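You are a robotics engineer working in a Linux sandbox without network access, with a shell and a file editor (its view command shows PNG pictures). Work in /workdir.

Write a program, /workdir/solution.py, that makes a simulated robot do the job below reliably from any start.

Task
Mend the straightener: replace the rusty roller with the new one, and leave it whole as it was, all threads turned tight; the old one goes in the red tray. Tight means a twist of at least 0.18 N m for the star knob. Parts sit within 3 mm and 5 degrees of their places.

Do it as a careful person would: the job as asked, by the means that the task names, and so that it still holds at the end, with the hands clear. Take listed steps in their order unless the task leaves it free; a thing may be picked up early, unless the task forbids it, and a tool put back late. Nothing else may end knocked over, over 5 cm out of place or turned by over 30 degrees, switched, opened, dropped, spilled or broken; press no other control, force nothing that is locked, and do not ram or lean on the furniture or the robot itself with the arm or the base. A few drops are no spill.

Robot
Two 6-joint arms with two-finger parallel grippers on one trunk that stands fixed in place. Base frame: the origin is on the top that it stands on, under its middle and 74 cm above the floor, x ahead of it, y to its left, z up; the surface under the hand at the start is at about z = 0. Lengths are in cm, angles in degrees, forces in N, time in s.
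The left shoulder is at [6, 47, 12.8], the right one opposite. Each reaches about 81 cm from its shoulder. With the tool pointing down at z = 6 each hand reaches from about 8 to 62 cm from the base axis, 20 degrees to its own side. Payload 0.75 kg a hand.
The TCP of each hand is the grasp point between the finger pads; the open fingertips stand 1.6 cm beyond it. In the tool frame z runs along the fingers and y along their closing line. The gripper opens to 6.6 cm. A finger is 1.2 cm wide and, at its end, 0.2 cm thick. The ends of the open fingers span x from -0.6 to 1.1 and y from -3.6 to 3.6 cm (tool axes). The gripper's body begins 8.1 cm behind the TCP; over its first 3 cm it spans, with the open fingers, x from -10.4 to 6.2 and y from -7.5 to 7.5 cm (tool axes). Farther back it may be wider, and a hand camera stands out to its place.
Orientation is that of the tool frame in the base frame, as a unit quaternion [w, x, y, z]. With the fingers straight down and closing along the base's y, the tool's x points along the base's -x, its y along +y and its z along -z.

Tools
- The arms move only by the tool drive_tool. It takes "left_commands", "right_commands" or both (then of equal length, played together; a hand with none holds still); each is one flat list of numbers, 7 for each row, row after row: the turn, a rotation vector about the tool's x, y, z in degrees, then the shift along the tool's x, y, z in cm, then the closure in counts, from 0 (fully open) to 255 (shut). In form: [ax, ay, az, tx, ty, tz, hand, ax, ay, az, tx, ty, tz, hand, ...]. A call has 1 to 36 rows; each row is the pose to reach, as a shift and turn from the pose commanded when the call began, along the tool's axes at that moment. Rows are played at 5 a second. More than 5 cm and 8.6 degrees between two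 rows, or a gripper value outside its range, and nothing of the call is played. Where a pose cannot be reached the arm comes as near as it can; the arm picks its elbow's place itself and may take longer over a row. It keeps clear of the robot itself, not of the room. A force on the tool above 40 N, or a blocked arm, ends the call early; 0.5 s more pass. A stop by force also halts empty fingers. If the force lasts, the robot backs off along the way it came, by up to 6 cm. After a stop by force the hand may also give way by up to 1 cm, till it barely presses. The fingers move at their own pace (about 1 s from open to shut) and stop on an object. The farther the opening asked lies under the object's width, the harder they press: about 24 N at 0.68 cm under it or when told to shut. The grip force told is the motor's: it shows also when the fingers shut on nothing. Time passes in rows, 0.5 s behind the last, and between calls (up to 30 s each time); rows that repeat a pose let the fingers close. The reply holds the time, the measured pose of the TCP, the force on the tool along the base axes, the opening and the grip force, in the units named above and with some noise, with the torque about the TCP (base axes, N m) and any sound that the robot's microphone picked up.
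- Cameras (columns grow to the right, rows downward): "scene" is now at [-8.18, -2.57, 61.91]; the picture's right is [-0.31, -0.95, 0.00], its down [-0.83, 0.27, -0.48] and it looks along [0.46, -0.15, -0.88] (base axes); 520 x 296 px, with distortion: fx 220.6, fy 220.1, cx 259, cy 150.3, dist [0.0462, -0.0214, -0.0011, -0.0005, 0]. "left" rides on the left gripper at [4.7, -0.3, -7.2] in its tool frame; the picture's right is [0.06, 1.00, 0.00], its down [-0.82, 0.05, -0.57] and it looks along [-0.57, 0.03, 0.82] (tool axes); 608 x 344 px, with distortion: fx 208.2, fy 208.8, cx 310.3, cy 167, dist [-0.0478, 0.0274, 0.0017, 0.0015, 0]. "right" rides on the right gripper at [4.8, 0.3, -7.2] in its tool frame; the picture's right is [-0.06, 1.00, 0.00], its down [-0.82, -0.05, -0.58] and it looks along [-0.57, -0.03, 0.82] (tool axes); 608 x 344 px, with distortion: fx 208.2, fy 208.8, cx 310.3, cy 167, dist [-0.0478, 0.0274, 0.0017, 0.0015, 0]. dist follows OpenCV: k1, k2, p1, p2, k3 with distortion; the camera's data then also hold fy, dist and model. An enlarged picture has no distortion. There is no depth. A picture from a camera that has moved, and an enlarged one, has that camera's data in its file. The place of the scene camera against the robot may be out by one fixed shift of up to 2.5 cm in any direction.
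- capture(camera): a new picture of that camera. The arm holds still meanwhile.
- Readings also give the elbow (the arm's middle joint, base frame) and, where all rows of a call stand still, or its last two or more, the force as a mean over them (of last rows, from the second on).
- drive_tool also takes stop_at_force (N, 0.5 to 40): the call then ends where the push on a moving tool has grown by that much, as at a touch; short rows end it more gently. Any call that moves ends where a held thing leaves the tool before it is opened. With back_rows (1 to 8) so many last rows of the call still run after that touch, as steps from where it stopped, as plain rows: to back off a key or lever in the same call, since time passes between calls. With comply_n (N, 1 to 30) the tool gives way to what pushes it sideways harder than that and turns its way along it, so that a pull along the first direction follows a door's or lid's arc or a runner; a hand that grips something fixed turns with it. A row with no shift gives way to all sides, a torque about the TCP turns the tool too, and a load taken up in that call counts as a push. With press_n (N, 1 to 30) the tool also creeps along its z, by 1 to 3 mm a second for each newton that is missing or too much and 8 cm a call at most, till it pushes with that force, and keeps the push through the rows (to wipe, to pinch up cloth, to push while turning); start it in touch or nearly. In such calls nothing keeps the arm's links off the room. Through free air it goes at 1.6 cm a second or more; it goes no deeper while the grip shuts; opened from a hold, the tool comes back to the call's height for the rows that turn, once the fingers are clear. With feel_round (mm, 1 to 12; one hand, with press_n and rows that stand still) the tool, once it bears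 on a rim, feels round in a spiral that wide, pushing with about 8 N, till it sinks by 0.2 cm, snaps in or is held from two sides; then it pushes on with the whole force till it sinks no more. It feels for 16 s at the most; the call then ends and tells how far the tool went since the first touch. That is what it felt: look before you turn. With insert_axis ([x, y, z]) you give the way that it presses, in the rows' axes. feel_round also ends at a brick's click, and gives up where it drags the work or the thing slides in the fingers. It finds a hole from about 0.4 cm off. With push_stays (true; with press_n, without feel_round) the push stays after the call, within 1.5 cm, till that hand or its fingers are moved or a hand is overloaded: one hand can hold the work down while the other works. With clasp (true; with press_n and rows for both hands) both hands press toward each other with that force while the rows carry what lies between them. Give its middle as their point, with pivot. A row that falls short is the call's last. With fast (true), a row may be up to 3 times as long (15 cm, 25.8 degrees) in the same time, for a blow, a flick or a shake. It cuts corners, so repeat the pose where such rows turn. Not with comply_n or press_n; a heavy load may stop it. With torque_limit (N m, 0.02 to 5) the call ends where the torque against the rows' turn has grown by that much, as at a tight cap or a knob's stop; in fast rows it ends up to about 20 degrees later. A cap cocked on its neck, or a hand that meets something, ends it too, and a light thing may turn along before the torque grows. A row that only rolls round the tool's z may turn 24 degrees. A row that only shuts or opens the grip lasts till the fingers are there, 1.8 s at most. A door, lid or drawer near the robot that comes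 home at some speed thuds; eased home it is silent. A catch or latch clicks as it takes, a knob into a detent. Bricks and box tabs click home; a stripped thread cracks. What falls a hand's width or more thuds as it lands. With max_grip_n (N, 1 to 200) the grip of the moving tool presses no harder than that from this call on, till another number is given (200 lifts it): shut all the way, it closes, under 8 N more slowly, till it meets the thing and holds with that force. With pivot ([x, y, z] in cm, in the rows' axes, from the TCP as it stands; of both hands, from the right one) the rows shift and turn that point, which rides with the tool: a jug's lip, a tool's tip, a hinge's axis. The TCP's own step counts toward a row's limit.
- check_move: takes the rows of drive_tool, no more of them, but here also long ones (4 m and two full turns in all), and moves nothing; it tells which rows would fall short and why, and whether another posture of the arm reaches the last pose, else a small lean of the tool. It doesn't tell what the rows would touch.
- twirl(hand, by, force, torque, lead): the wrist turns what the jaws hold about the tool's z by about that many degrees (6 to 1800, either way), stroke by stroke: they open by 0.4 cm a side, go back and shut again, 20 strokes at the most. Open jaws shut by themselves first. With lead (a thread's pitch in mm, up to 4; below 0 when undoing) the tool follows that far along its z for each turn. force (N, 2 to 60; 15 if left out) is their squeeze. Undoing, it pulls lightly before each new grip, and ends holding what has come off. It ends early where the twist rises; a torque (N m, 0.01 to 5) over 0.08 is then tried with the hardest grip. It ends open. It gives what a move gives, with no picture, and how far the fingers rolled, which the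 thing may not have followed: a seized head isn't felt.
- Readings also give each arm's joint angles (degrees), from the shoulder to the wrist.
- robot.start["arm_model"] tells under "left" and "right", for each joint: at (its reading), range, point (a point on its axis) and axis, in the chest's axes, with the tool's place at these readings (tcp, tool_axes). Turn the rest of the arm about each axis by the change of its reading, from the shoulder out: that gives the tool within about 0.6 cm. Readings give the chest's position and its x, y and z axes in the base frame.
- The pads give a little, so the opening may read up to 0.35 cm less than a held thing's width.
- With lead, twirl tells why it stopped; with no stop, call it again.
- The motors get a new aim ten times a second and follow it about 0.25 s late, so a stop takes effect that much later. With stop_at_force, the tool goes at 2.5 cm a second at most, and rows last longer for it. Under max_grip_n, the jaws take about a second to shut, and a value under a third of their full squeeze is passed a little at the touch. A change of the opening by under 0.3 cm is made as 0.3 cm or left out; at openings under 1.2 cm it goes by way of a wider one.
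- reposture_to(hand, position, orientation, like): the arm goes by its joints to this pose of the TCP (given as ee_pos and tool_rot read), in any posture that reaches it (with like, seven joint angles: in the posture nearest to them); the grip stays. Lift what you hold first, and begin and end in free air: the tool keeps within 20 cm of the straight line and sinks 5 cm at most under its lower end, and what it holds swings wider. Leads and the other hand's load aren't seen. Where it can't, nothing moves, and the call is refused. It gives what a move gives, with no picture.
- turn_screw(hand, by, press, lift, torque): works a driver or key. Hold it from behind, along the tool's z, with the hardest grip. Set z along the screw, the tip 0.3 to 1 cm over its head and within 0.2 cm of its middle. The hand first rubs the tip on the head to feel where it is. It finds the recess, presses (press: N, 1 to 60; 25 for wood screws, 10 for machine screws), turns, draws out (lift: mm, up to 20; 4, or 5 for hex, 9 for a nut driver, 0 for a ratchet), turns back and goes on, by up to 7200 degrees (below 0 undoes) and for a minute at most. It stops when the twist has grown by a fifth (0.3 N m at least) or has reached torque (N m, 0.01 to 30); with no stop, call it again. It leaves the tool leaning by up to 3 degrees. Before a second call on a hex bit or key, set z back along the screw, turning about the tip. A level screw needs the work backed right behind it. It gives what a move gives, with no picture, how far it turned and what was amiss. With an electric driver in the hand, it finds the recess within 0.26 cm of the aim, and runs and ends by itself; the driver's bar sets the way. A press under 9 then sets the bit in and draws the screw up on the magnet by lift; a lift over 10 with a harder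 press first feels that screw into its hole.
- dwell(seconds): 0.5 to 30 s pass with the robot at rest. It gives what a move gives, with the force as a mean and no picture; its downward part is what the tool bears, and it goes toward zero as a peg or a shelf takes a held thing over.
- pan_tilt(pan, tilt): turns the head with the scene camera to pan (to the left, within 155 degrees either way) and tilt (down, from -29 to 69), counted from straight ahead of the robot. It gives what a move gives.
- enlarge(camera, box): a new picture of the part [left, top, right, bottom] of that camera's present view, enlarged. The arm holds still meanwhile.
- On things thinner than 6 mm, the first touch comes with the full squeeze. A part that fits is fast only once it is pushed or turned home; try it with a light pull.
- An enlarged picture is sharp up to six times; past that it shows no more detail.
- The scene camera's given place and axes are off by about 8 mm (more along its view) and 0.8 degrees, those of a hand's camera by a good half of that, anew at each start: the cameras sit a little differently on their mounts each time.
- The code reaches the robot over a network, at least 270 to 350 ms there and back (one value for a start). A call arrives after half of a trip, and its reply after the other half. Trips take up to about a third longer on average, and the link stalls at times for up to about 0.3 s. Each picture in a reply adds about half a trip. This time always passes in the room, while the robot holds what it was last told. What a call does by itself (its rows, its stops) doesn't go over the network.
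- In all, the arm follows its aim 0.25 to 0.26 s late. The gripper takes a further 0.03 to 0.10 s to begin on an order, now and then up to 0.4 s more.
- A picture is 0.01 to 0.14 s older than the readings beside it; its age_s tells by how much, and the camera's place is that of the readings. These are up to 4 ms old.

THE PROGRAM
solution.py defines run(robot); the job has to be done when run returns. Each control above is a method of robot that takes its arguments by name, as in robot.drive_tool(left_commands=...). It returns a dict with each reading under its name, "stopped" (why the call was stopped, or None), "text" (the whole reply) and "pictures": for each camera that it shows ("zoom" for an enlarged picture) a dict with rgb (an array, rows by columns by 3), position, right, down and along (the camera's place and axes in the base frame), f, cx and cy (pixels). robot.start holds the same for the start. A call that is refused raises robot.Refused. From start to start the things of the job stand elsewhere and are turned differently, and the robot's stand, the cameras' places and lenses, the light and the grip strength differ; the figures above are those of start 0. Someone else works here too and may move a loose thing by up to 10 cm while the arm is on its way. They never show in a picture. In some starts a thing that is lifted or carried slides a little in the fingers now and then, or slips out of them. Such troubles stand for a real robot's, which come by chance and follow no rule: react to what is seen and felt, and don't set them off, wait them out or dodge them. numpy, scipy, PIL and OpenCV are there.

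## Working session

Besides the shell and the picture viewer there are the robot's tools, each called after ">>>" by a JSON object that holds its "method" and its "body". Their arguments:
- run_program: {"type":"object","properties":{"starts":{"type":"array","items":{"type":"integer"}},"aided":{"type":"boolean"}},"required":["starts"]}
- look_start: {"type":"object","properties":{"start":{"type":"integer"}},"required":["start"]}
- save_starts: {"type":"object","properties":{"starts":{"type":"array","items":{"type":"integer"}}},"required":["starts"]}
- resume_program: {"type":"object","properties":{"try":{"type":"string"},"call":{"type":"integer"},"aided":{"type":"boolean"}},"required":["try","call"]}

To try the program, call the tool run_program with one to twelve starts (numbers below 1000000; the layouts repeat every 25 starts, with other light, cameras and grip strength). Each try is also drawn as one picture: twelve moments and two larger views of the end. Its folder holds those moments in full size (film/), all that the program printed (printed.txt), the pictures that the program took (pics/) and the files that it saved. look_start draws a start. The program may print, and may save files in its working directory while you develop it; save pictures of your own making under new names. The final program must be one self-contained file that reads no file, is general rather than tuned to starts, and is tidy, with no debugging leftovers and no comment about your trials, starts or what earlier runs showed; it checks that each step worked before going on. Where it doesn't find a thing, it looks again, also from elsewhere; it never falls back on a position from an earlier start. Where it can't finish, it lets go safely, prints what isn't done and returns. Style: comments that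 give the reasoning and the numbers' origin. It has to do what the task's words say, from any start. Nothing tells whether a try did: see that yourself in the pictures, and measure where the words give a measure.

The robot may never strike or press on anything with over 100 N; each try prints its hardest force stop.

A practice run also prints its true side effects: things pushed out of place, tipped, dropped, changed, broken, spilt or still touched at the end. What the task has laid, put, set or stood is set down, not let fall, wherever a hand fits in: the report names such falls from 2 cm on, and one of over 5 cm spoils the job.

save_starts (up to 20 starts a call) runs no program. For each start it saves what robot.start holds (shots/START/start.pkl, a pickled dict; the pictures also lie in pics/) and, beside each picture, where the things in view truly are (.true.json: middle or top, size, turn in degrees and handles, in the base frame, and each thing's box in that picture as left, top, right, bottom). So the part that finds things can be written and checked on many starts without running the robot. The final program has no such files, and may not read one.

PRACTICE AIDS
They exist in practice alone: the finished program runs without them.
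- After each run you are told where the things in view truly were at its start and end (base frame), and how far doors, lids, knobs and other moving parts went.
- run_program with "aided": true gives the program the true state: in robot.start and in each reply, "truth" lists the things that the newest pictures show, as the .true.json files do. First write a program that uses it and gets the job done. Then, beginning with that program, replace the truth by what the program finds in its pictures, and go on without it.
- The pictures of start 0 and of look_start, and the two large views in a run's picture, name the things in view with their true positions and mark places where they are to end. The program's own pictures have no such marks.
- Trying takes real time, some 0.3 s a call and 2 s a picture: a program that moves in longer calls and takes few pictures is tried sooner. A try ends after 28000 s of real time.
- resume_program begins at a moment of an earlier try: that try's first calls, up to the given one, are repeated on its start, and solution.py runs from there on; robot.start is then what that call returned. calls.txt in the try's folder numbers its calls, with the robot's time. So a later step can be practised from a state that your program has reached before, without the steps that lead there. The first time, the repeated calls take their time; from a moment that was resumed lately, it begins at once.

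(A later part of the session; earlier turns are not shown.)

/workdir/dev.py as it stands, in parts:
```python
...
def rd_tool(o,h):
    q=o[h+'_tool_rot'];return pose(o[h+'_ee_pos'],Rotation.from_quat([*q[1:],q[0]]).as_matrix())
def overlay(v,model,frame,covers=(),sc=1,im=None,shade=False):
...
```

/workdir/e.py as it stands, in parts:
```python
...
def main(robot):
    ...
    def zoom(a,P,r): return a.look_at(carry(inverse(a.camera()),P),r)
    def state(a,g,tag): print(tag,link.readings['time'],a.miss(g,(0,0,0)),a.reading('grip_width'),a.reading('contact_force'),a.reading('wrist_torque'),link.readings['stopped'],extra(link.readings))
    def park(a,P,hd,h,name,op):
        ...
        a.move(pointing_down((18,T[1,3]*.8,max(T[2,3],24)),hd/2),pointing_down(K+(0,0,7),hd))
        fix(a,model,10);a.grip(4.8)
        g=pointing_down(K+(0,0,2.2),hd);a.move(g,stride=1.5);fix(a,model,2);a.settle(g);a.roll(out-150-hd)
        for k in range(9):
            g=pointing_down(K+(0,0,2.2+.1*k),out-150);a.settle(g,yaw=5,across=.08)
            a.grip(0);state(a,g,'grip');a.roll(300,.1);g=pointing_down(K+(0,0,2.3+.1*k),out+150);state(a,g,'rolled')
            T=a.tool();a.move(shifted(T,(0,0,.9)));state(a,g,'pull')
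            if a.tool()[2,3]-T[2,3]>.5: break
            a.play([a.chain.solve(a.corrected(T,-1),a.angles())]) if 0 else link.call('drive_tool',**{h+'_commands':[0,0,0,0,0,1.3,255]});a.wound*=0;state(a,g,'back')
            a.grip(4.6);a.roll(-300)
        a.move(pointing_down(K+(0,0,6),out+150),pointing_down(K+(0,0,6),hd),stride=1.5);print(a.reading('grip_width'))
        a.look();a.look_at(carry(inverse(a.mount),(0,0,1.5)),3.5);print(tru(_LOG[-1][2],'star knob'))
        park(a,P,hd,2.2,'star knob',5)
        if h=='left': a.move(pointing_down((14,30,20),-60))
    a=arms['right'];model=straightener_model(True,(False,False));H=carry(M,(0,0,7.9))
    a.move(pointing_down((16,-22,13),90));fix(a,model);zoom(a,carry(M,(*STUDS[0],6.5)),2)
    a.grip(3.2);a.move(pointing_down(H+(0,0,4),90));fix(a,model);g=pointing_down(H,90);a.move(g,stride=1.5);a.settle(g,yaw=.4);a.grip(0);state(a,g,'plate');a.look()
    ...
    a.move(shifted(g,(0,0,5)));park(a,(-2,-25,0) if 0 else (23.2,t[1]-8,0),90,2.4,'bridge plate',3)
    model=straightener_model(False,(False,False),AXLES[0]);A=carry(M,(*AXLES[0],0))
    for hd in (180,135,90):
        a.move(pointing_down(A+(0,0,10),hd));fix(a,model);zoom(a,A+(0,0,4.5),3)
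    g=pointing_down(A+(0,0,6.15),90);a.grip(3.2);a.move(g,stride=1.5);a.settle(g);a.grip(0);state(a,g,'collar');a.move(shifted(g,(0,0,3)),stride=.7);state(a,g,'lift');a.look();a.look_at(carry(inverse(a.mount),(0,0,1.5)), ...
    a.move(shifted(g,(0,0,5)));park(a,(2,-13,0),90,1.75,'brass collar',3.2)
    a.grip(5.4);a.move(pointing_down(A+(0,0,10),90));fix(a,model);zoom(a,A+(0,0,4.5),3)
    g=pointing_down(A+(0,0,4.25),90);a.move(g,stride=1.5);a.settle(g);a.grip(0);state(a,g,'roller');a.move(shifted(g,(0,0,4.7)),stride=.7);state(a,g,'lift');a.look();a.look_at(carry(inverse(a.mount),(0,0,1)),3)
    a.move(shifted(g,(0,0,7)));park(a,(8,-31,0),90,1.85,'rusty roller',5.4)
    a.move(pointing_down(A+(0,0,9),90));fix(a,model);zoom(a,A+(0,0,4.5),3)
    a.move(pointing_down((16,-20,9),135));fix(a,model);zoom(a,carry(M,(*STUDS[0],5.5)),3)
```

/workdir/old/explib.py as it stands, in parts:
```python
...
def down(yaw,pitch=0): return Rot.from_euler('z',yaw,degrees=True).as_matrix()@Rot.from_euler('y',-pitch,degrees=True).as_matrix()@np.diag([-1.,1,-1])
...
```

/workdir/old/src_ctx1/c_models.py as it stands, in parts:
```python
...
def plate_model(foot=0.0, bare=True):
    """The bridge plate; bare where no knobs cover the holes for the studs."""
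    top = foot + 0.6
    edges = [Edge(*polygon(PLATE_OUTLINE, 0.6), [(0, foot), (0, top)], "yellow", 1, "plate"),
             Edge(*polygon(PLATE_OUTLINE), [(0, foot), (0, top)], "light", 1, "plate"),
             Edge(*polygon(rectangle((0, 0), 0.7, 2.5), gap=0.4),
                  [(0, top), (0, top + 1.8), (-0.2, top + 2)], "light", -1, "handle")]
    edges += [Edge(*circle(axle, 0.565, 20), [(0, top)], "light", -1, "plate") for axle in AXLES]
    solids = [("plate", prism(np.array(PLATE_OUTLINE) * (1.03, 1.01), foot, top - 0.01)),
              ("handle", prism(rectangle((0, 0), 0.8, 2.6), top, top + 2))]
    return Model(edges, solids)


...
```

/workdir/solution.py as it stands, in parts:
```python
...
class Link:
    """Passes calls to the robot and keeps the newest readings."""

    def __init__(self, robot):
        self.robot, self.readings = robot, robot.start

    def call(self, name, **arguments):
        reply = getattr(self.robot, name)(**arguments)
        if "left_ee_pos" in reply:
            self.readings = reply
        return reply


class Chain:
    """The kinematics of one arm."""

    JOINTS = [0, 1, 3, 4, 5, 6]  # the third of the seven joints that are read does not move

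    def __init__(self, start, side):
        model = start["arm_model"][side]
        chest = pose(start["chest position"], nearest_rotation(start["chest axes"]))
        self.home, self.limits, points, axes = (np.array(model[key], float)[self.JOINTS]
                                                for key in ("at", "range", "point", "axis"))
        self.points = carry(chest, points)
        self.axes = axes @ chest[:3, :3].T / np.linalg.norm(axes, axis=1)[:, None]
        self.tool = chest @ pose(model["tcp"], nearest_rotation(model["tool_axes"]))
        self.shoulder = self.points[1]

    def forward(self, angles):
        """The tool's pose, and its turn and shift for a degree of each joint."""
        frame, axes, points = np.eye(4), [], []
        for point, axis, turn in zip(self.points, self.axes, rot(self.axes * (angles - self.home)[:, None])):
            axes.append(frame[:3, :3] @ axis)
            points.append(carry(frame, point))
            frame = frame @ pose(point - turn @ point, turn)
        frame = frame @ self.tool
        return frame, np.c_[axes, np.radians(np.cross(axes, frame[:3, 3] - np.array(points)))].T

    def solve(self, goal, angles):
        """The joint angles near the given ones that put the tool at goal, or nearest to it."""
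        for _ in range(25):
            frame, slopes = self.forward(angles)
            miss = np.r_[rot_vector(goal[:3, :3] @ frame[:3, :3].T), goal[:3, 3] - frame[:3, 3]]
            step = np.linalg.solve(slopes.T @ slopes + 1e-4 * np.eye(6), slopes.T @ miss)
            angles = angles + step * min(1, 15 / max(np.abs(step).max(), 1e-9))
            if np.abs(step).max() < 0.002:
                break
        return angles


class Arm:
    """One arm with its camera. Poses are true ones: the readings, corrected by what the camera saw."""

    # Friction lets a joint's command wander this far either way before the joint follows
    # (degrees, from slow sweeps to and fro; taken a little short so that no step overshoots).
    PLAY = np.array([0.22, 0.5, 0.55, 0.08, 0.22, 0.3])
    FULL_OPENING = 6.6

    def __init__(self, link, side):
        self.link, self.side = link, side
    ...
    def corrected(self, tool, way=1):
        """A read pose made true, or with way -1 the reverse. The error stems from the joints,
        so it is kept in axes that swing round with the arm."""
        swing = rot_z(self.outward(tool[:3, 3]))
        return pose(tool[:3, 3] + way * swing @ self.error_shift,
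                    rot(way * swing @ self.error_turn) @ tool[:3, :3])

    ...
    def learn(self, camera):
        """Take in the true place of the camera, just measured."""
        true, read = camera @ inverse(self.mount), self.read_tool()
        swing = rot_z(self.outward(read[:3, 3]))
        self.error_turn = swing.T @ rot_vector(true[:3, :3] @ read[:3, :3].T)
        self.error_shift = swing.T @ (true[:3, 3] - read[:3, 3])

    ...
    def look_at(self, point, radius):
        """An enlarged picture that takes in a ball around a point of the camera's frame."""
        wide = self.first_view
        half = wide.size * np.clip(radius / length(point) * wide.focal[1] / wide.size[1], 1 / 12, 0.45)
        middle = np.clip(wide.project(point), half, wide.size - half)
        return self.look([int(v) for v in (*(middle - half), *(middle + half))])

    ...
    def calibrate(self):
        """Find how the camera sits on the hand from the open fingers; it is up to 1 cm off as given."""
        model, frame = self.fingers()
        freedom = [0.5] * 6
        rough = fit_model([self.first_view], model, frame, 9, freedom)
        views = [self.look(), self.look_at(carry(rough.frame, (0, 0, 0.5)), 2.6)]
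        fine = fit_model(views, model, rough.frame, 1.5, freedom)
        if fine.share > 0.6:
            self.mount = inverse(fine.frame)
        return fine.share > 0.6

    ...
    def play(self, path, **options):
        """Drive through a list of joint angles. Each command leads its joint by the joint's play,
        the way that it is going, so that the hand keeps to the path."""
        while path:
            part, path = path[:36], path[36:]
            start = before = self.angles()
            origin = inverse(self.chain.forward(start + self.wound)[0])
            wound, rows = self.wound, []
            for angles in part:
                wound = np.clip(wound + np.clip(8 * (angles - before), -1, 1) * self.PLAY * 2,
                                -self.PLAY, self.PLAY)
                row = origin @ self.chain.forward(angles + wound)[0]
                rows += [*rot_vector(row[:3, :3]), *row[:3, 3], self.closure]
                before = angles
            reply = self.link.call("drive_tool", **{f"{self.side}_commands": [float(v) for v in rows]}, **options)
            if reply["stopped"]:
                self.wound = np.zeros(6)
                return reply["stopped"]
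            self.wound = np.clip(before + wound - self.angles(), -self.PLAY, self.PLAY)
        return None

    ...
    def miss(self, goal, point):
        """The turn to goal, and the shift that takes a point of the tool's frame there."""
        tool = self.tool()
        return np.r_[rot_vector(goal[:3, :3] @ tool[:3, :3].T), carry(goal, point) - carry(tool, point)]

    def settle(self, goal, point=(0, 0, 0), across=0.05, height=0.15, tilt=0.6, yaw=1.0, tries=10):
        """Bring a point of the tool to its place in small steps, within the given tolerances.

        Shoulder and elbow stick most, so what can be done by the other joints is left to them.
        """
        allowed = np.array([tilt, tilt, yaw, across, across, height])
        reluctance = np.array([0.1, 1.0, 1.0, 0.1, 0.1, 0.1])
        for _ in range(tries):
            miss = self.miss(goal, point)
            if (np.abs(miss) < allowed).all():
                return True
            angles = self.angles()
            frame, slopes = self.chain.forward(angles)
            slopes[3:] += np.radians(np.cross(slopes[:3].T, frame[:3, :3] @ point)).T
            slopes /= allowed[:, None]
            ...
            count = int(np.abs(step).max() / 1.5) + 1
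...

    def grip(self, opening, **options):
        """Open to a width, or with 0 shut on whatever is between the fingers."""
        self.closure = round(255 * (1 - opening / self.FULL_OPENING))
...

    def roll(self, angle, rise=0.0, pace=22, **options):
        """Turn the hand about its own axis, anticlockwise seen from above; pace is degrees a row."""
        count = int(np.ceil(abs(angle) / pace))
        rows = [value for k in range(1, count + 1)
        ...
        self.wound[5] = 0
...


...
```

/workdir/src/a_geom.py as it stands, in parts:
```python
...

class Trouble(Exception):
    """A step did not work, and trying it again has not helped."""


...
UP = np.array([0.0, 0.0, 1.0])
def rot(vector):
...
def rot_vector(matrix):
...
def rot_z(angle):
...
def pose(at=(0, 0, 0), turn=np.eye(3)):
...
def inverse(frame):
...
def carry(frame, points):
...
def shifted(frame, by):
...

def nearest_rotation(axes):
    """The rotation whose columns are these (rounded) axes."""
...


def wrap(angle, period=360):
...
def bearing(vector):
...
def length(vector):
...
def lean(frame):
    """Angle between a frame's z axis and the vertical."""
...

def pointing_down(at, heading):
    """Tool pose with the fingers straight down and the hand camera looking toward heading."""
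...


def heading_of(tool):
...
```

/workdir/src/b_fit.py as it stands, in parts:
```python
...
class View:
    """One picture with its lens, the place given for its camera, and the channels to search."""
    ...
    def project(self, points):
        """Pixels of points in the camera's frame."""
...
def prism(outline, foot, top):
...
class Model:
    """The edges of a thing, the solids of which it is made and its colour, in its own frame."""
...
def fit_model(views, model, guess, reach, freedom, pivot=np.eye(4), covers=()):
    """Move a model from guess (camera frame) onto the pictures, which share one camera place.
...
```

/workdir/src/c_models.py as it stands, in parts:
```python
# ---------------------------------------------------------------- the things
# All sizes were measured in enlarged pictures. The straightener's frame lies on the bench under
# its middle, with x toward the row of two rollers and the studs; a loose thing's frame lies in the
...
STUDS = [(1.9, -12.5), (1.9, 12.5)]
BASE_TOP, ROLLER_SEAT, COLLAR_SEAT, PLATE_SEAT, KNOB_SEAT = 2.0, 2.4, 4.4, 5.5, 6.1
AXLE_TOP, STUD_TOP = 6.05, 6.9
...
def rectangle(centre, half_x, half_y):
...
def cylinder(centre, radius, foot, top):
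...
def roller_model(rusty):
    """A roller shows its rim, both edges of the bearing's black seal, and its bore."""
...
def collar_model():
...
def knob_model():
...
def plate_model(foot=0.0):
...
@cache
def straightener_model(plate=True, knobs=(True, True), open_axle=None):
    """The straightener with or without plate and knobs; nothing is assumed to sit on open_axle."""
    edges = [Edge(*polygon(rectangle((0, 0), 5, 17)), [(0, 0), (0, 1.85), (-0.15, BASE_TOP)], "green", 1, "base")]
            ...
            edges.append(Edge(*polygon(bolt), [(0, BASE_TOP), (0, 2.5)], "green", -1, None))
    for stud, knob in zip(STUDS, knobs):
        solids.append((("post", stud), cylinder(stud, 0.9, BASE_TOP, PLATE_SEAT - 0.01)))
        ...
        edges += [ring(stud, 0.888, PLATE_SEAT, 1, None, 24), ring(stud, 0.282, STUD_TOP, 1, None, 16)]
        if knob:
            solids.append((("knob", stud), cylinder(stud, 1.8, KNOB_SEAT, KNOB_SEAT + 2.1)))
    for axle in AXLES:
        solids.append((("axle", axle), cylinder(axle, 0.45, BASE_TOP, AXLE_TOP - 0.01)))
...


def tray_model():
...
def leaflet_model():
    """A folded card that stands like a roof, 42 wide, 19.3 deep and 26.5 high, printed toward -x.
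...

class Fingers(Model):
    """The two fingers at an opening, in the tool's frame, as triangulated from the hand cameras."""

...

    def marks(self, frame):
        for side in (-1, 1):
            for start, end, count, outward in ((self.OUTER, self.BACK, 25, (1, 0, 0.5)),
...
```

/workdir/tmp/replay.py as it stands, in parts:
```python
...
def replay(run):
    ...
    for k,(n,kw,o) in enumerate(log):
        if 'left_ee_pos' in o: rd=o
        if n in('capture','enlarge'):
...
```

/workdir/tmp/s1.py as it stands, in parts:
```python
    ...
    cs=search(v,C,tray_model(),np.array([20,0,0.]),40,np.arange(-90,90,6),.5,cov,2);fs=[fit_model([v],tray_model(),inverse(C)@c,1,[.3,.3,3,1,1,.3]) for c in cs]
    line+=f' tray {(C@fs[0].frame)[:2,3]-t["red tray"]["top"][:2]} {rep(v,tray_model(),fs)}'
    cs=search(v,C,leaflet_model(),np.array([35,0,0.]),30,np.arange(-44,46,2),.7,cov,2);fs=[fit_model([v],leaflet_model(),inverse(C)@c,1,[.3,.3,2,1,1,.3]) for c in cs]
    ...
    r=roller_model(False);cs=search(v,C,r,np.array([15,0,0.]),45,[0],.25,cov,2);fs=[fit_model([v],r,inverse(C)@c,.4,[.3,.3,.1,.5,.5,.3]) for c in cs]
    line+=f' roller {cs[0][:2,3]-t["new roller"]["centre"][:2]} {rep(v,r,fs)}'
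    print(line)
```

View /workdir/tmp/a.png

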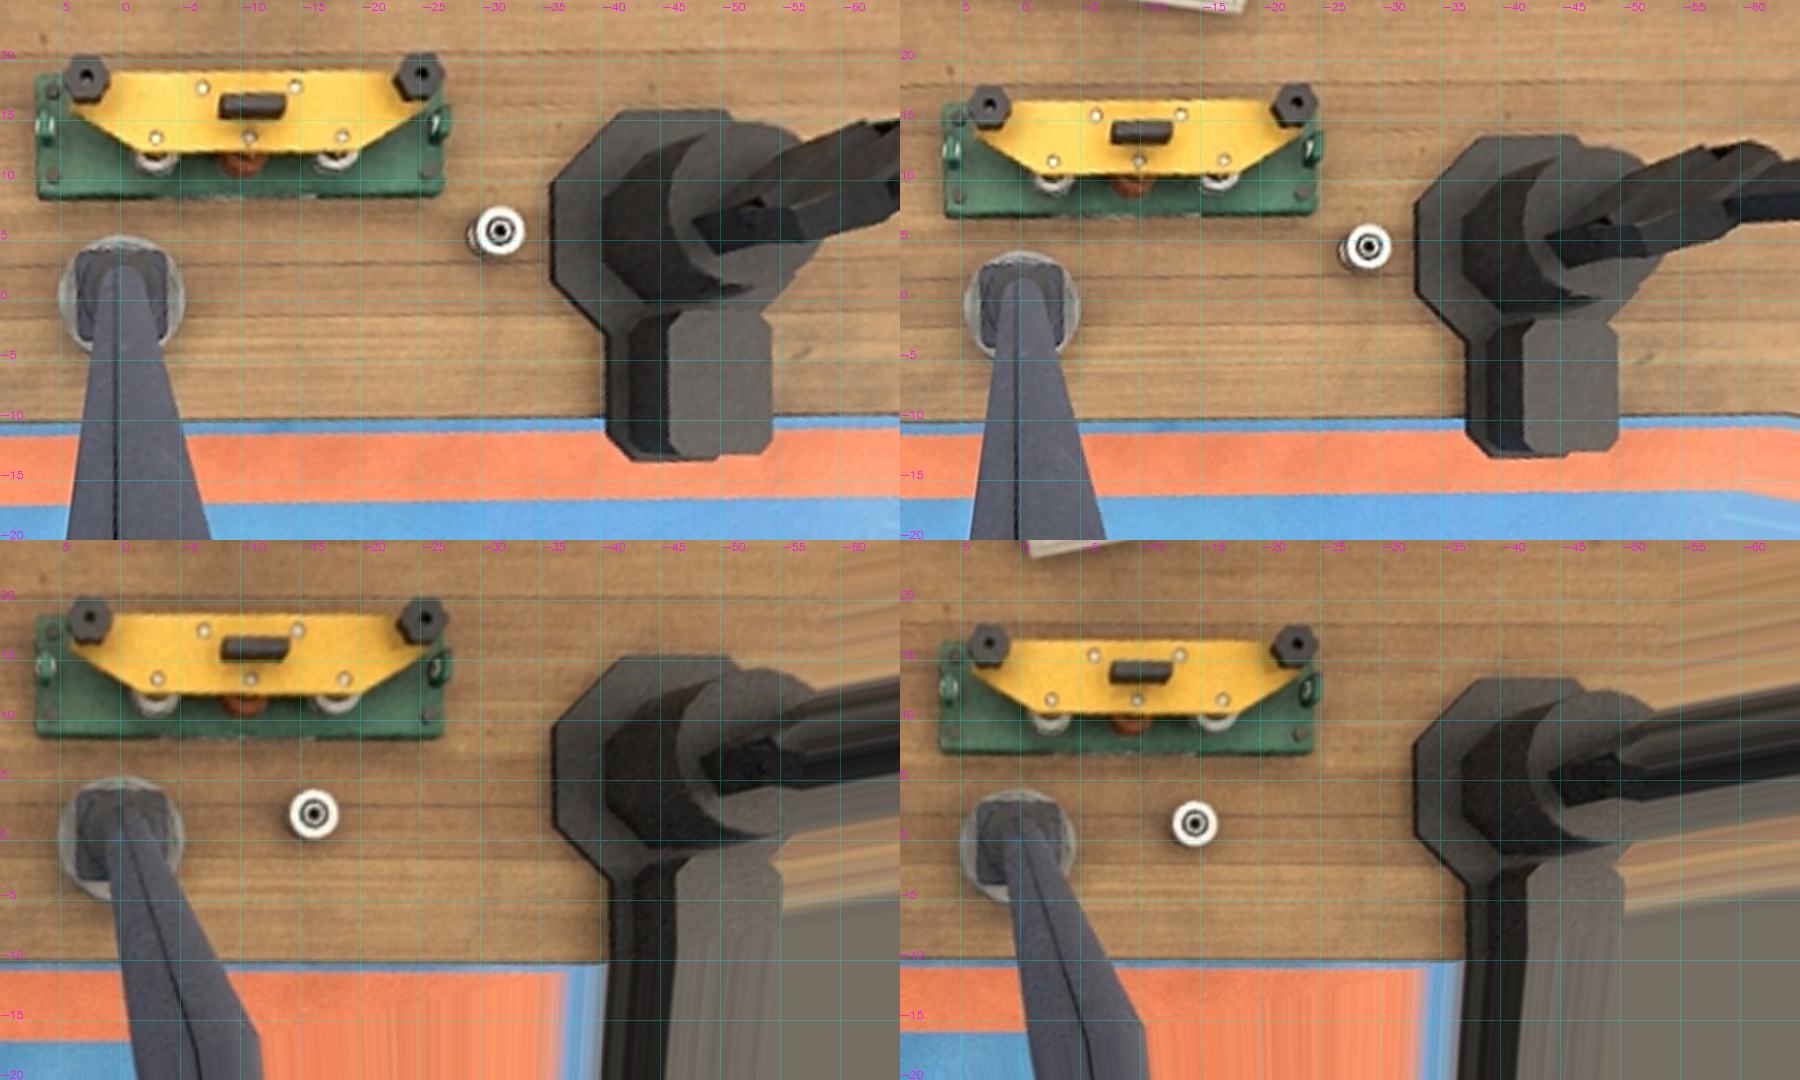

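```bash
cd /workdir; python3 - <<'EOF'
p='/workdir/src/a_geom.py';s=open(p).read()
s=s.replace('''class Trouble(Exception):
    """A step did not work, and trying it again has not helped."""
''','''class Mishap(Exception):
    """A move went otherwise than planned; the step can be tried again."""


class Trouble(Exception):
    """A step did not work, and trying it again has not helped."""
''')
s=s.replace('''def nearest_rotation''','''def raised(frame, by):
    return shifted(frame, by * UP)


def turned(frame, angle):
    """A frame turned about its own z axis."""
    return frame @ pose(turn=rot_z(angle))


def nearest_rotation''')
s=s.replace('''def pointing_down''','''def levelled(frame):
    return pose(frame[:3, 3], rot_z(bearing(frame[:3, 0])))


def pointing_down''')
open(p,'w').write(s)

p='/workdir/src/c_models.py';s=open(p).read()
s=s.replace('''def straightener_model(plate=True, knobs=(True, True), open_axle=None):
    """The straightener with or without plate and knobs; nothing is assumed to sit on open_axle."""''','''def straightener_model(plate=True, open_axle=None):
    """The straightener less its knobs, with or without the plate, and with open_axle left bare."""''')
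s=s.replace("for stud, knob in zip(STUDS, knobs):","for stud in STUDS:")
s=s.replace('''        if knob:
            solids.append((("knob", stud), cylinder(stud, 1.8, KNOB_SEAT, KNOB_SEAT + 2.1)))
''','')
s=s.replace('''class Fingers(Model):''','''def stand_model(shoulders):
    """The robot's own post and the feet of its arms, which stand on the bench."""
    solids = [cylinder((0, 0), 5.2, 0, 6), cylinder((0, 0), 3.0, 0, 60)]
    for x, y, _ in shoulders:
        solids += [cylinder((x, y), 10.6, 0, 1.2), cylinder((x, y), 6.4, 0, 17),
                   prism(rectangle((x - 13, y), 6.5, 5.0), 0, 9)]
    return Model([], [("stand", solid) for solid in solids])


def filled_box(low, high, step):
    axes = [np.linspace(a, b, int(np.ceil((b - a) / step)) + 1) for a, b in zip(low, high)]
    return np.stack(np.meshgrid(*axes), -1).reshape(-1, 3)


# The hand behind its fingers is a cross: the rail, the motor, the camera, and the wrist above them.
HAND_BODY = np.vstack([filled_box((-3.5, -7.5, -11.5), (3.0, 7.5, -8.1), 3),
                       filled_box((-10.4, -3.3, -14), (-4.5, 3.3, -8.1), 3),
                       filled_box((3.5, -2.2, -10), (6.5, 2.2, -6.2), 3),
                       filled_box((-4, -4, -24), (4, 4, -14), 4)])


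class Fingers(Model):''')
s=s.replace('''    def marks(self, frame):
        for side in (-1, 1):''','''    def points(self):
        """Points all over both blades, which widen from the ends at the rates of the corners above."""
        blade = np.array([(x, y, 1.6 - up) for up in np.arange(0, 9, 0.8)
                          for x in np.linspace(-0.1 - 0.36 * up, 0.9 + 0.2 * up, 3)
                          for y in (0.05 * up, 0.16 + 0.44 * up)]) + self.half
        return np.vstack([blade, blade * (1, -1, 1)])

    def marks(self, frame):
        for side in (-1, 1):''')
open(p,'w').write(s)
EOF
cat > src/d_arm.py <<'EOF'
# ---------------------------------------------------------------- cameras and arms

class Link:
    """Passes calls to the robot and keeps the newest readings."""

    def __init__(self, robot):
        self.robot, self.readings = robot, robot.start

    def call(self, name, **arguments):
        reply = getattr(self.robot, name)(**arguments)
        if "left_ee_pos" in reply:
            self.readings = reply
        return reply


class Eye:
    """One of the cameras; camera() tells its true place, as well as it is known."""

    def __init__(self, link, name):
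        self.link, self.name = link, name
        self.first_view = View(link.readings["pictures"][name])

    def look(self):
        return View(self.link.call("capture", camera=self.name)["pictures"][self.name])

    def look_at(self, point, radius):
        """An enlarged picture that takes in a ball around a point of the camera's frame."""
        wide = self.first_view
        half = wide.size * np.clip(radius / length(point) * wide.focal[1] / wide.size[1], 1 / 12, 0.45)
        middle = np.clip(wide.project(point), half, wide.size - half)
        box = [int(v) for v in (*(middle - half), *(middle + half))]
        return View(self.link.call("enlarge", camera=self.name, box=box)["pictures"]["zoom"])


class Head(Eye):
    """The scene camera."""

    def __init__(self, link):
        super().__init__(link, "scene")
        self.given, self.correction = self.first_view.given, np.eye(4)

    def camera(self):
        return self.correction @ self.given

    def learn(self, camera):
        self.correction = camera @ inverse(self.given)

    def turn(self, pan, tilt):
        self.link.call("pan_tilt", pan=pan, tilt=tilt)

    def look(self):
        view = super().look()
        self.given = view.given
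        return view

    def covers(self):
        return []


class Chain:
    """The kinematics of one arm."""

    JOINTS = [0, 1, 3, 4, 5, 6]  # the third of the seven joints that are read does not move

    def __init__(self, start, side):
        model = start["arm_model"][side]
        chest = pose(start["chest position"], nearest_rotation(start["chest axes"]))
        self.home, self.limits, points, axes = (np.array(model[key], float)[self.JOINTS]
                                                for key in ("at", "range", "point", "axis"))
        self.points = carry(chest, points)
        self.axes = axes @ chest[:3, :3].T / np.linalg.norm(axes, axis=1)[:, None]
        self.tool = chest @ pose(model["tcp"], nearest_rotation(model["tool_axes"]))
        self.shoulder = self.points[1]

    def forward(self, angles):
        """The tool's pose, and its turn and shift for a degree of each joint."""
        frame, axes, points = np.eye(4), [], []
        for point, axis, turn in zip(self.points, self.axes, rot(self.axes * (angles - self.home)[:, None])):
            axes.append(frame[:3, :3] @ axis)
            points.append(carry(frame, point))
            frame = frame @ pose(point - turn @ point, turn)
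        frame = frame @ self.tool
        return frame, np.c_[axes, np.radians(np.cross(axes, frame[:3, 3] - np.array(points)))].T

    def solve(self, goal, angles):
        """The joint angles near the given ones that put the tool at goal, or nearest to it."""
        for _ in range(25):
            frame, slopes = self.forward(angles)
            miss = np.r_[rot_vector(goal[:3, :3] @ frame[:3, :3].T), goal[:3, 3] - frame[:3, 3]]
            step = np.linalg.solve(slopes.T @ slopes + 1e-4 * np.eye(6), slopes.T @ miss)
            angles = angles + step * min(1, 15 / max(np.abs(step).max(), 1e-9))
            if np.abs(step).max() < 0.002:
                break
        return angles


class Arm(Eye):
    """One arm with its camera. Poses are true ones: the readings, corrected by what the camera saw."""

    # Friction lets a joint's command wander this far either way before the joint follows
    # (degrees, from slow sweeps to and fro; taken a little short so that no step overshoots).
    PLAY = np.array([0.22, 0.5, 0.55, 0.08, 0.22, 0.3])
    FULL_OPENING = 6.6

    def __init__(self, link, side):
        super().__init__(link, side)
        self.chain = Chain(link.readings, side)
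        self.rest = self.read_tool()
        self.closure = 0
        self.load = None  # the part in the fingers
        self.wound = np.zeros(6)  # how far each joint's command stands from the joint
        self.error_turn, self.error_shift = np.zeros(3), np.zeros(3)
        self.mount = inverse(self.read_tool()) @ self.first_view.given  # the camera in the tool's frame

    # ---- where it is

    def reading(self, name):
        return self.link.readings[f"{self.name}_{name}"]

    def read_tool(self):
        w, x, y, z = self.reading("tool_rot")
        return pose(self.reading("ee_pos"), Rotation.from_quat([x, y, z, w]).as_matrix())

    def angles(self):
        return self.chain.solve(self.read_tool(), np.array(self.reading("joint angles"))[Chain.JOINTS])

    def outward(self, frame):
        """The bearing of a frame from this arm's shoulder."""
        return bearing(frame[:2, 3] - self.chain.shoulder[:2])

    def span(self, frame):
        """The level distance of a frame from this arm's shoulder."""
        return length(frame[:2, 3] - self.chain.shoulder[:2])

    def place_at(self, outward, span, height):
        return np.r_[self.chain.shoulder[:2], height] + span * rot_z(outward)[:, 0]

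    def corrected(self, tool, way=1):
        """A read pose made true, or with way -1 the reverse. The error stems from the joints,
        so it is kept in axes that swing round with the arm."""
        swing = rot_z(self.outward(tool))
        return pose(tool[:3, 3] + way * swing @ self.error_shift,
                    rot(way * swing @ self.error_turn) @ tool[:3, :3])

    def tool(self):
        return self.corrected(self.read_tool())

    def camera(self):
        return self.tool() @ self.mount

    def learn(self, camera):
        """Take in the true place of the camera, just measured."""
        true, read = camera @ inverse(self.mount), self.read_tool()
        swing = rot_z(self.outward(read))
        self.error_turn = swing.T @ rot_vector(true[:3, :3] @ read[:3, :3].T)
        self.error_shift = swing.T @ (true[:3, 3] - read[:3, 3])

    def reaches(self, goal):
        """Whether the arm takes this pose with its elbow and wrist well bent and no joint at a limit."""
        goal, outward = self.corrected(goal, -1), self.outward(goal)
        angles = self.chain.solve(goal, np.array([outward, 10, 100, 0, 70, wrap(outward - heading_of(goal))]))
        low, high = self.chain.limits.T
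        return (length(self.chain.forward(angles)[0][:3, 3] - goal[:3, 3]) < 0.05 and angles[2] > 48
                and angles[4] > 20 and (angles > low + 6).all() and (angles < high - 6).all())

    # ---- seeing

    def fingers(self):
        return Fingers(self.reading("grip_width")), inverse(self.mount)

    def covers(self):
        """What the hand puts in front of its own camera."""
        return [self.fingers()] + ([(self.load.model, inverse(self.mount) @ self.load.held)] if self.load else [])

    def calibrate(self):
        """Find how the camera sits on the hand from the open fingers; it is up to 1 cm off as given."""
        model, frame = self.fingers()
        freedom = [0.5] * 6
        wide = self.look()
        rough = fit_model([wide], model, frame, 9, freedom)
        fine = fit_model([wide, self.look_at(carry(rough.frame, (0, 0, 0.5)), 2.6)], model, rough.frame, 1.5, freedom)
        if fine.share > 0.6:
            self.mount = inverse(fine.frame)
        return fine.share > 0.6

    # ---- moving

    def drive(self, rows, **options):
        """Play rows and tell whether they were stopped. A lost load is a mishap."""
        reply = self.link.call("drive_tool", **{f"{self.name}_commands": [float(v) for v in rows]}, **options)
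        if reply["stopped"]:
            self.wound = np.zeros(6)
        if self.load and not self.holds(self.load):
            raise Mishap(f"the {self.load.name} slipped out of the fingers")
        return bool(reply["stopped"])

    def holds(self, part):
        return abs(self.reading("grip_width") - part.width) < 0.35

    def play(self, path, touching=False, **options):
        """Drive through a list of joint angles. Each command leads its joint by the joint's play,
        the way that it is going, so that the hand keeps to the path.

        In free air a joint that ends farther than that from its command has sagged, which is
        forgotten. When touching, the hand is pressing, and the next move has to undo that first.
        """
        while path:
            part, path = path[:36], path[36:]
            before = self.angles()
            origin = inverse(self.chain.forward(before + self.wound)[0])
            wound, rows = self.wound, []
            for angles in part:
                wound = np.clip(wound + np.clip(8 * (angles - before), -1, 1) * self.PLAY * 2,
                                -self.PLAY, self.PLAY)
                row = origin @ self.chain.forward(angles + wound)[0]
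                rows += [*rot_vector(row[:3, :3]), *row[:3, 3], self.closure]
                before = angles
            if self.drive(rows, **options):
                return False
            self.wound = before + wound - self.angles()
            if not touching:
                self.wound = np.clip(self.wound, -self.PLAY, self.PLAY)
        return True

    def between(self, start, goal, stride):
        """Poses from start to goal, slowing at the end. They swing round the shoulder, and the
        hand's heading stays within half a turn of the arm's, since the wrist rolls no farther."""
        first, last = (np.array([self.outward(frame), self.span(frame), frame[2, 3]]) for frame in (start, goal))
        yaw = last[0] - first[0] + wrap(heading_of(goal) - last[0]) - wrap(heading_of(start) - first[0])
        tilt = rot_vector(rot_z(-yaw) @ goal[:3, :3] @ start[:3, :3].T)
        way = length((last - first) * (np.radians(max(first[1], last[1])), 1, 1))
        count = int(np.ceil(max(way / stride, (abs(yaw) + length(tilt)) / 6, 0.01)))  # rows may turn 8.6
        return [pose(self.place_at(*(first + share * (last - first))),
                     rot_z(share * yaw) @ rot(share * tilt) @ start[:3, :3])
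                for share in [*np.arange(1, count) / count, 1 - 0.3 / count, 1]]

    def move(self, *goals, stride=3.0, **options):
        """Go through true poses, stride cm a row; tells whether the hand got there unstopped."""
        start, path = self.read_tool(), [self.angles()]
        for goal in goals:
            goal = self.corrected(goal, -1)
            for frame in self.between(start, goal, stride):
                path.append(self.chain.solve(frame, path[-1]))
            start = goal
        return self.play(path[1:], **options)

    def miss(self, goal, point=(0, 0, 0)):
        """The turn to goal, and the shift that takes a point of the tool's frame there."""
        tool = self.tool()
        return np.r_[rot_vector(goal[:3, :3] @ tool[:3, :3].T), carry(goal, point) - carry(tool, point)]

    def settle(self, goal, point=(0, 0, 0), across=0.05, height=0.12, tilt=0.6, yaw=3.0):
        """Bring a point of the tool to its place in small steps, within the given tolerances.

        Shoulder and elbow stick most, so what can be done by the other joints is left to them.
        """
        allowed = np.array([tilt, tilt, yaw, across, across, height])
        reluctance = np.array([0.1, 1.0, 1.0, 0.1, 0.1, 0.1])
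        for _ in range(10):
            miss = self.miss(goal, point)
            if (np.abs(miss) < allowed).all():
                return
            angles = self.angles()
            frame, slopes = self.chain.forward(angles)
            slopes[3:] += np.radians(np.cross(slopes[:3].T, frame[:3, :3] @ point)).T
            slopes /= allowed[:, None]
            step = np.linalg.solve(slopes.T @ slopes + np.diag(reluctance), slopes.T @ (miss / allowed))
            count = int(np.abs(step).max() / 1.5) + 1
            if not self.play([angles + step * (k + 1) / count for k in range(count)]):
                raise Mishap("the hand met something")

    def ease(self):
        """Stop pressing: command the pose that the arm has."""
        angles, self.wound = self.angles(), self.wound
        row = inverse(self.chain.forward(angles + self.wound)[0]) @ self.chain.forward(angles)[0]
        self.drive([*rot_vector(row[:3, :3]), *row[:3, 3], self.closure])
        self.wound = np.clip(angles - self.angles(), -self.PLAY, self.PLAY)

    def set_opening(self, opening):
        """Have the fingers go to this opening during the next move."""
        self.closure = round(255 * (1 - opening / self.FULL_OPENING))

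    def grip(self, opening, **options):
        """Open to a width, or with 0 shut on whatever is between the fingers."""
        self.load = None
        self.set_opening(opening)
        self.drive([0, 0, 0, 0, 0, 0, self.closure], **options)

    def roll(self, angle, rise=0.0, pace=22, **options):
        """Turn the hand about its own axis, anticlockwise seen from above; pace is degrees a row.
        Tells whether it was stopped."""
        count = int(np.ceil(abs(angle) / pace))
        self.wound[5] = 0
        return self.drive([value for k in range(1, count + 1)
                           for value in (0, 0, -angle * k / count, 0, 0, -rise * k / count, self.closure)], **options)


EOF
sed -i 's/        angles, self.wound = self.angles(), self.wound/        angles = self.angles()/' src/d_arm.py
cat > src/e_bench.py <<'EOF'
# ---------------------------------------------------------------- the bench

class Thing:
    """Something that stands loose. place is its frame; yaws are the turns at which it looks
    different; step is the cell size for searching it, and share how much of its outline must fit."""

    def __init__(self, name, model, yaws, step, share=0.5):
        self.name, self.model, self.yaws, self.step, self.share = name, model, yaws, step, share
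        self.corners = np.vstack([solid.corners for _, solid in model.solids])
        self.radius = np.linalg.norm(self.corners[:, :2], axis=1).max()
        self.place = None


class Part(Thing):
    """A thing that is handled.

    The fingers take it so that the point pinch of the tool's frame lies on its axis at
    pinch_height; they then read width. seat is its frame in the straightener, and it comes off its
    pin when raised by travel. held is its frame in the tool's while it is carried.
    """

    def __init__(self, name, model, yaws, step, pinch, pinch_height, width, opening, headings=range(0, 360, 15)):
        super().__init__(name, model, yaws, step)
        self.pinch, self.pinch_height, self.headings = np.array(pinch), pinch_height, headings
        self.width, self.opening = width, opening
        self.seat, self.travel, self.held = None, 0.0, None

    def belongs(self, pin, height, pin_top):
        self.seat, self.travel = pose((*pin, height)), pin_top - height
        return self

    def grasp(self, place, heading, slant=0):
        """The tool's pose for taking it; slant leans the hand about the fingers' closing line."""
        return (place @ pointing_down(self.pinch_height * UP, heading)
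                @ pose(turn=rot([0, slant, 0])) @ pose(-self.pinch))


# The pads' middle lies 0.3 cm toward the camera from the TCP, and that is where parts are taken,
# but for the knobs, which have to be on the wrist's axis. The fingertips end 0.22 cm or more above
# what a part stands on.

def new_knob(name, stud):
    return Part(name, knob_model(), range(0, 60, 10), 0.2, (0, 0, 0.7), 1.5, 3.32, 4.8).belongs(stud, KNOB_SEAT, STUD_TOP)


def new_plate():
    return Part("bridge plate", plate_model(), range(0, 360, 4), 0.5, (0.35, 0, 0.7), 1.75, 1.36, 3.4,
                (90, 270)).belongs((0, 0), PLATE_SEAT, STUD_TOP)


def new_collar():
    return Part("collar", collar_model(), [0], 0.14, (0.3, 0, 1.2), 0.62, 1.99, 3.4)


def new_roller(name, rusty):
    return Part(name, roller_model(rusty), [0], 0.18, (0.3, 0, 0.7), 1.25, 3.95, 5.4)


class Bench:
    """What is known to stand where, and the room that this leaves for a hand."""

    def __init__(self, arms):
        self.stand = stand_model([arm.chain.shoulder for arm in arms])
        self.straightener, self.open_axle = None, None
        self.leaflet = Thing("leaflet", leaflet_model(), range(-60, 61, 2), 0.7, 0.4)
        self.tray = Thing("red tray", tray_model(), range(-90, 90, 6), 0.5, 0.15)  # its label breaks the outline
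        self.knobs = [new_knob(name, stud) for name, stud in zip(("first star knob", "second star knob"), STUDS)]
        self.plate, self.collar = new_plate(), new_collar()
        self.rusty, self.spare = new_roller("rusty roller", True), new_roller("new roller", False)
        self.things = [self.leaflet, self.tray, *self.knobs, self.plate, self.collar, self.rusty, self.spare]

    def seat(self, part):
        return self.straightener @ part.seat

    def seated(self, part, slack=0.3):
        """Whether a part is on its pin and down. The task allows 0.3 cm and 5 degrees."""
        if part.place is None or part.seat is None:
            return False
        offset = inverse(self.seat(part)) @ part.place
        return length(offset[:3, 3]) < slack and lean(offset) < 5 and (
            part is not self.plate or abs(bearing(offset[:3, 0])) < 5 and lean(offset) < 1.6)

    def in_tray(self, part):
        x, y, z = carry(inverse(self.tray.place), part.place[:3, 3])
        return abs(x) < 4.5 and abs(y) < 5.5 and z < 2.5

    def model(self, without=None):
        """The straightener as it now is. A seated plate counts to it, for its long, sharp edges."""
        return straightener_model(without is not self.plate and self.seated(self.plate), self.open_axle)

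    def loose(self, without=None):
        """Models and frames of the things that the straightener's model does not cover."""
        return [(thing.model, thing.place) for thing in self.things
                if thing.place is not None and thing is not without
                and not (thing is self.plate and self.seated(thing))]

    def bodies(self, without=None):
        return [(self.model(without), self.straightener), (self.stand, np.eye(4))] + self.loose(without)

    def distance(self, points, without=None):
        return min(model.distance(frame, points) for model, frame in self.bodies(without))

    def room(self, tool, opening, load=None, without=None):
        """The least gap around a hand. Fingers and load are placed by sight and may pass 0.7 cm
        closer than the body, whose shape is known only roughly."""
        body, tips = carry(tool, HAND_BODY), Fingers(opening).points()
        if load:
            outline = np.c_[load.model.edges[0].places, np.zeros(len(load.model.edges[0].places))]
            tips = np.vstack([tips, carry(load.held, np.vstack([load.corners, outline]))])
        tips = carry(tool, tips)
        return min(self.distance(body, without), body[:, 2].min(),
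                   self.distance(tips, without) + 0.7, tips[:, 2].min() + 1.2)

    def best_pose(self, arm, poses, opening, without, lift):
        """Of tool poses that the arm reaches, also when lifted, the one that is most upright,
        faces outward and has room; None if there is none."""
        def awkwardness(tool):
            return (180 - lean(tool)) / 6 + abs(wrap(heading_of(tool) - arm.outward(tool))) / 70

        best, lowest = None, np.inf
        for tool in sorted(poses, key=awkwardness):
            if awkwardness(tool) >= lowest:
                break
            room = min(self.room(frame, opening, None, without) for frame in (tool, raised(tool, lift)))
            cost = awkwardness(tool) + 4 * max(0, 2 - room)
            if room > 0.3 and cost < lowest and arm.reaches(tool) and arm.reaches(raised(tool, lift)):
                best, lowest = tool, cost
        return best

    def route(self, arm, goal, opening):
        """Poses that lead to goal as low as there is room, if need be with the arm drawn in."""
        start, load = arm.tool(), arm.load
        far = max(start, goal, key=arm.span)
        drawn_in = pose(arm.place_at(arm.outward(far), 27, (start[2, 3] + goal[2, 3]) / 2), far[:3, :3])
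        best, widest = [goal], -np.inf
        for height in np.arange(min(start[2, 3], goal[2, 3]), 32, 1.2):
            for stops in ([start, goal], [start, drawn_in, goal]):
                stops = [raised(stop, max(0, height - stop[2, 3])) for stop in stops]
                room = np.inf
                for frame in (frame for leg in zip(stops, stops[1:]) for frame in arm.between(*leg, 1.5)):
                    room = min(room, self.room(frame, opening, load))
                    if room <= widest:
                        break
                if room > widest and all(arm.reaches(stop) for stop in stops[1:]):
                    best, widest = stops + [goal], room
                    if room > 1.5:
                        return best
        return best

    def free_places(self, arm, part):
        """Places where the part could stand on the bench within easy reach, the nearest first.

        The bench surely extends from the arms' feet to the leaflet. A gap of 3 cm around the part
        lets the fingers in.
        """
        here = arm.tool() @ part.held
        turns = (0, -25, 25, -50, 50, -90, 90) if part is self.plate else (0,)
        places = [pose((x, y, 0), rot_z(bearing(here[:3, 0]) + turn))
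                  for x in np.arange(-2, 41, 2) for y in np.arange(-56, 57, 2) for turn in turns]
        places.sort(key=lambda place: length(place[:2, 3] - here[:2, 3]) + length(rot_vector(place[:3, :3] @ here[:3, :3].T)) / 8)
        outline = np.c_[part.model.edges[0].places, np.full(len(part.model.edges[0].places), 0.5)]
        gap = 1.8 if part is self.plate else 3
        for place in places:
            points = carry(place, outline)
            if 20 < arm.span(place) < 48 and points[:, 0].min() > -5 and self.distance(points) > gap:
                yield place


EOF
```

```text
(no output)
```

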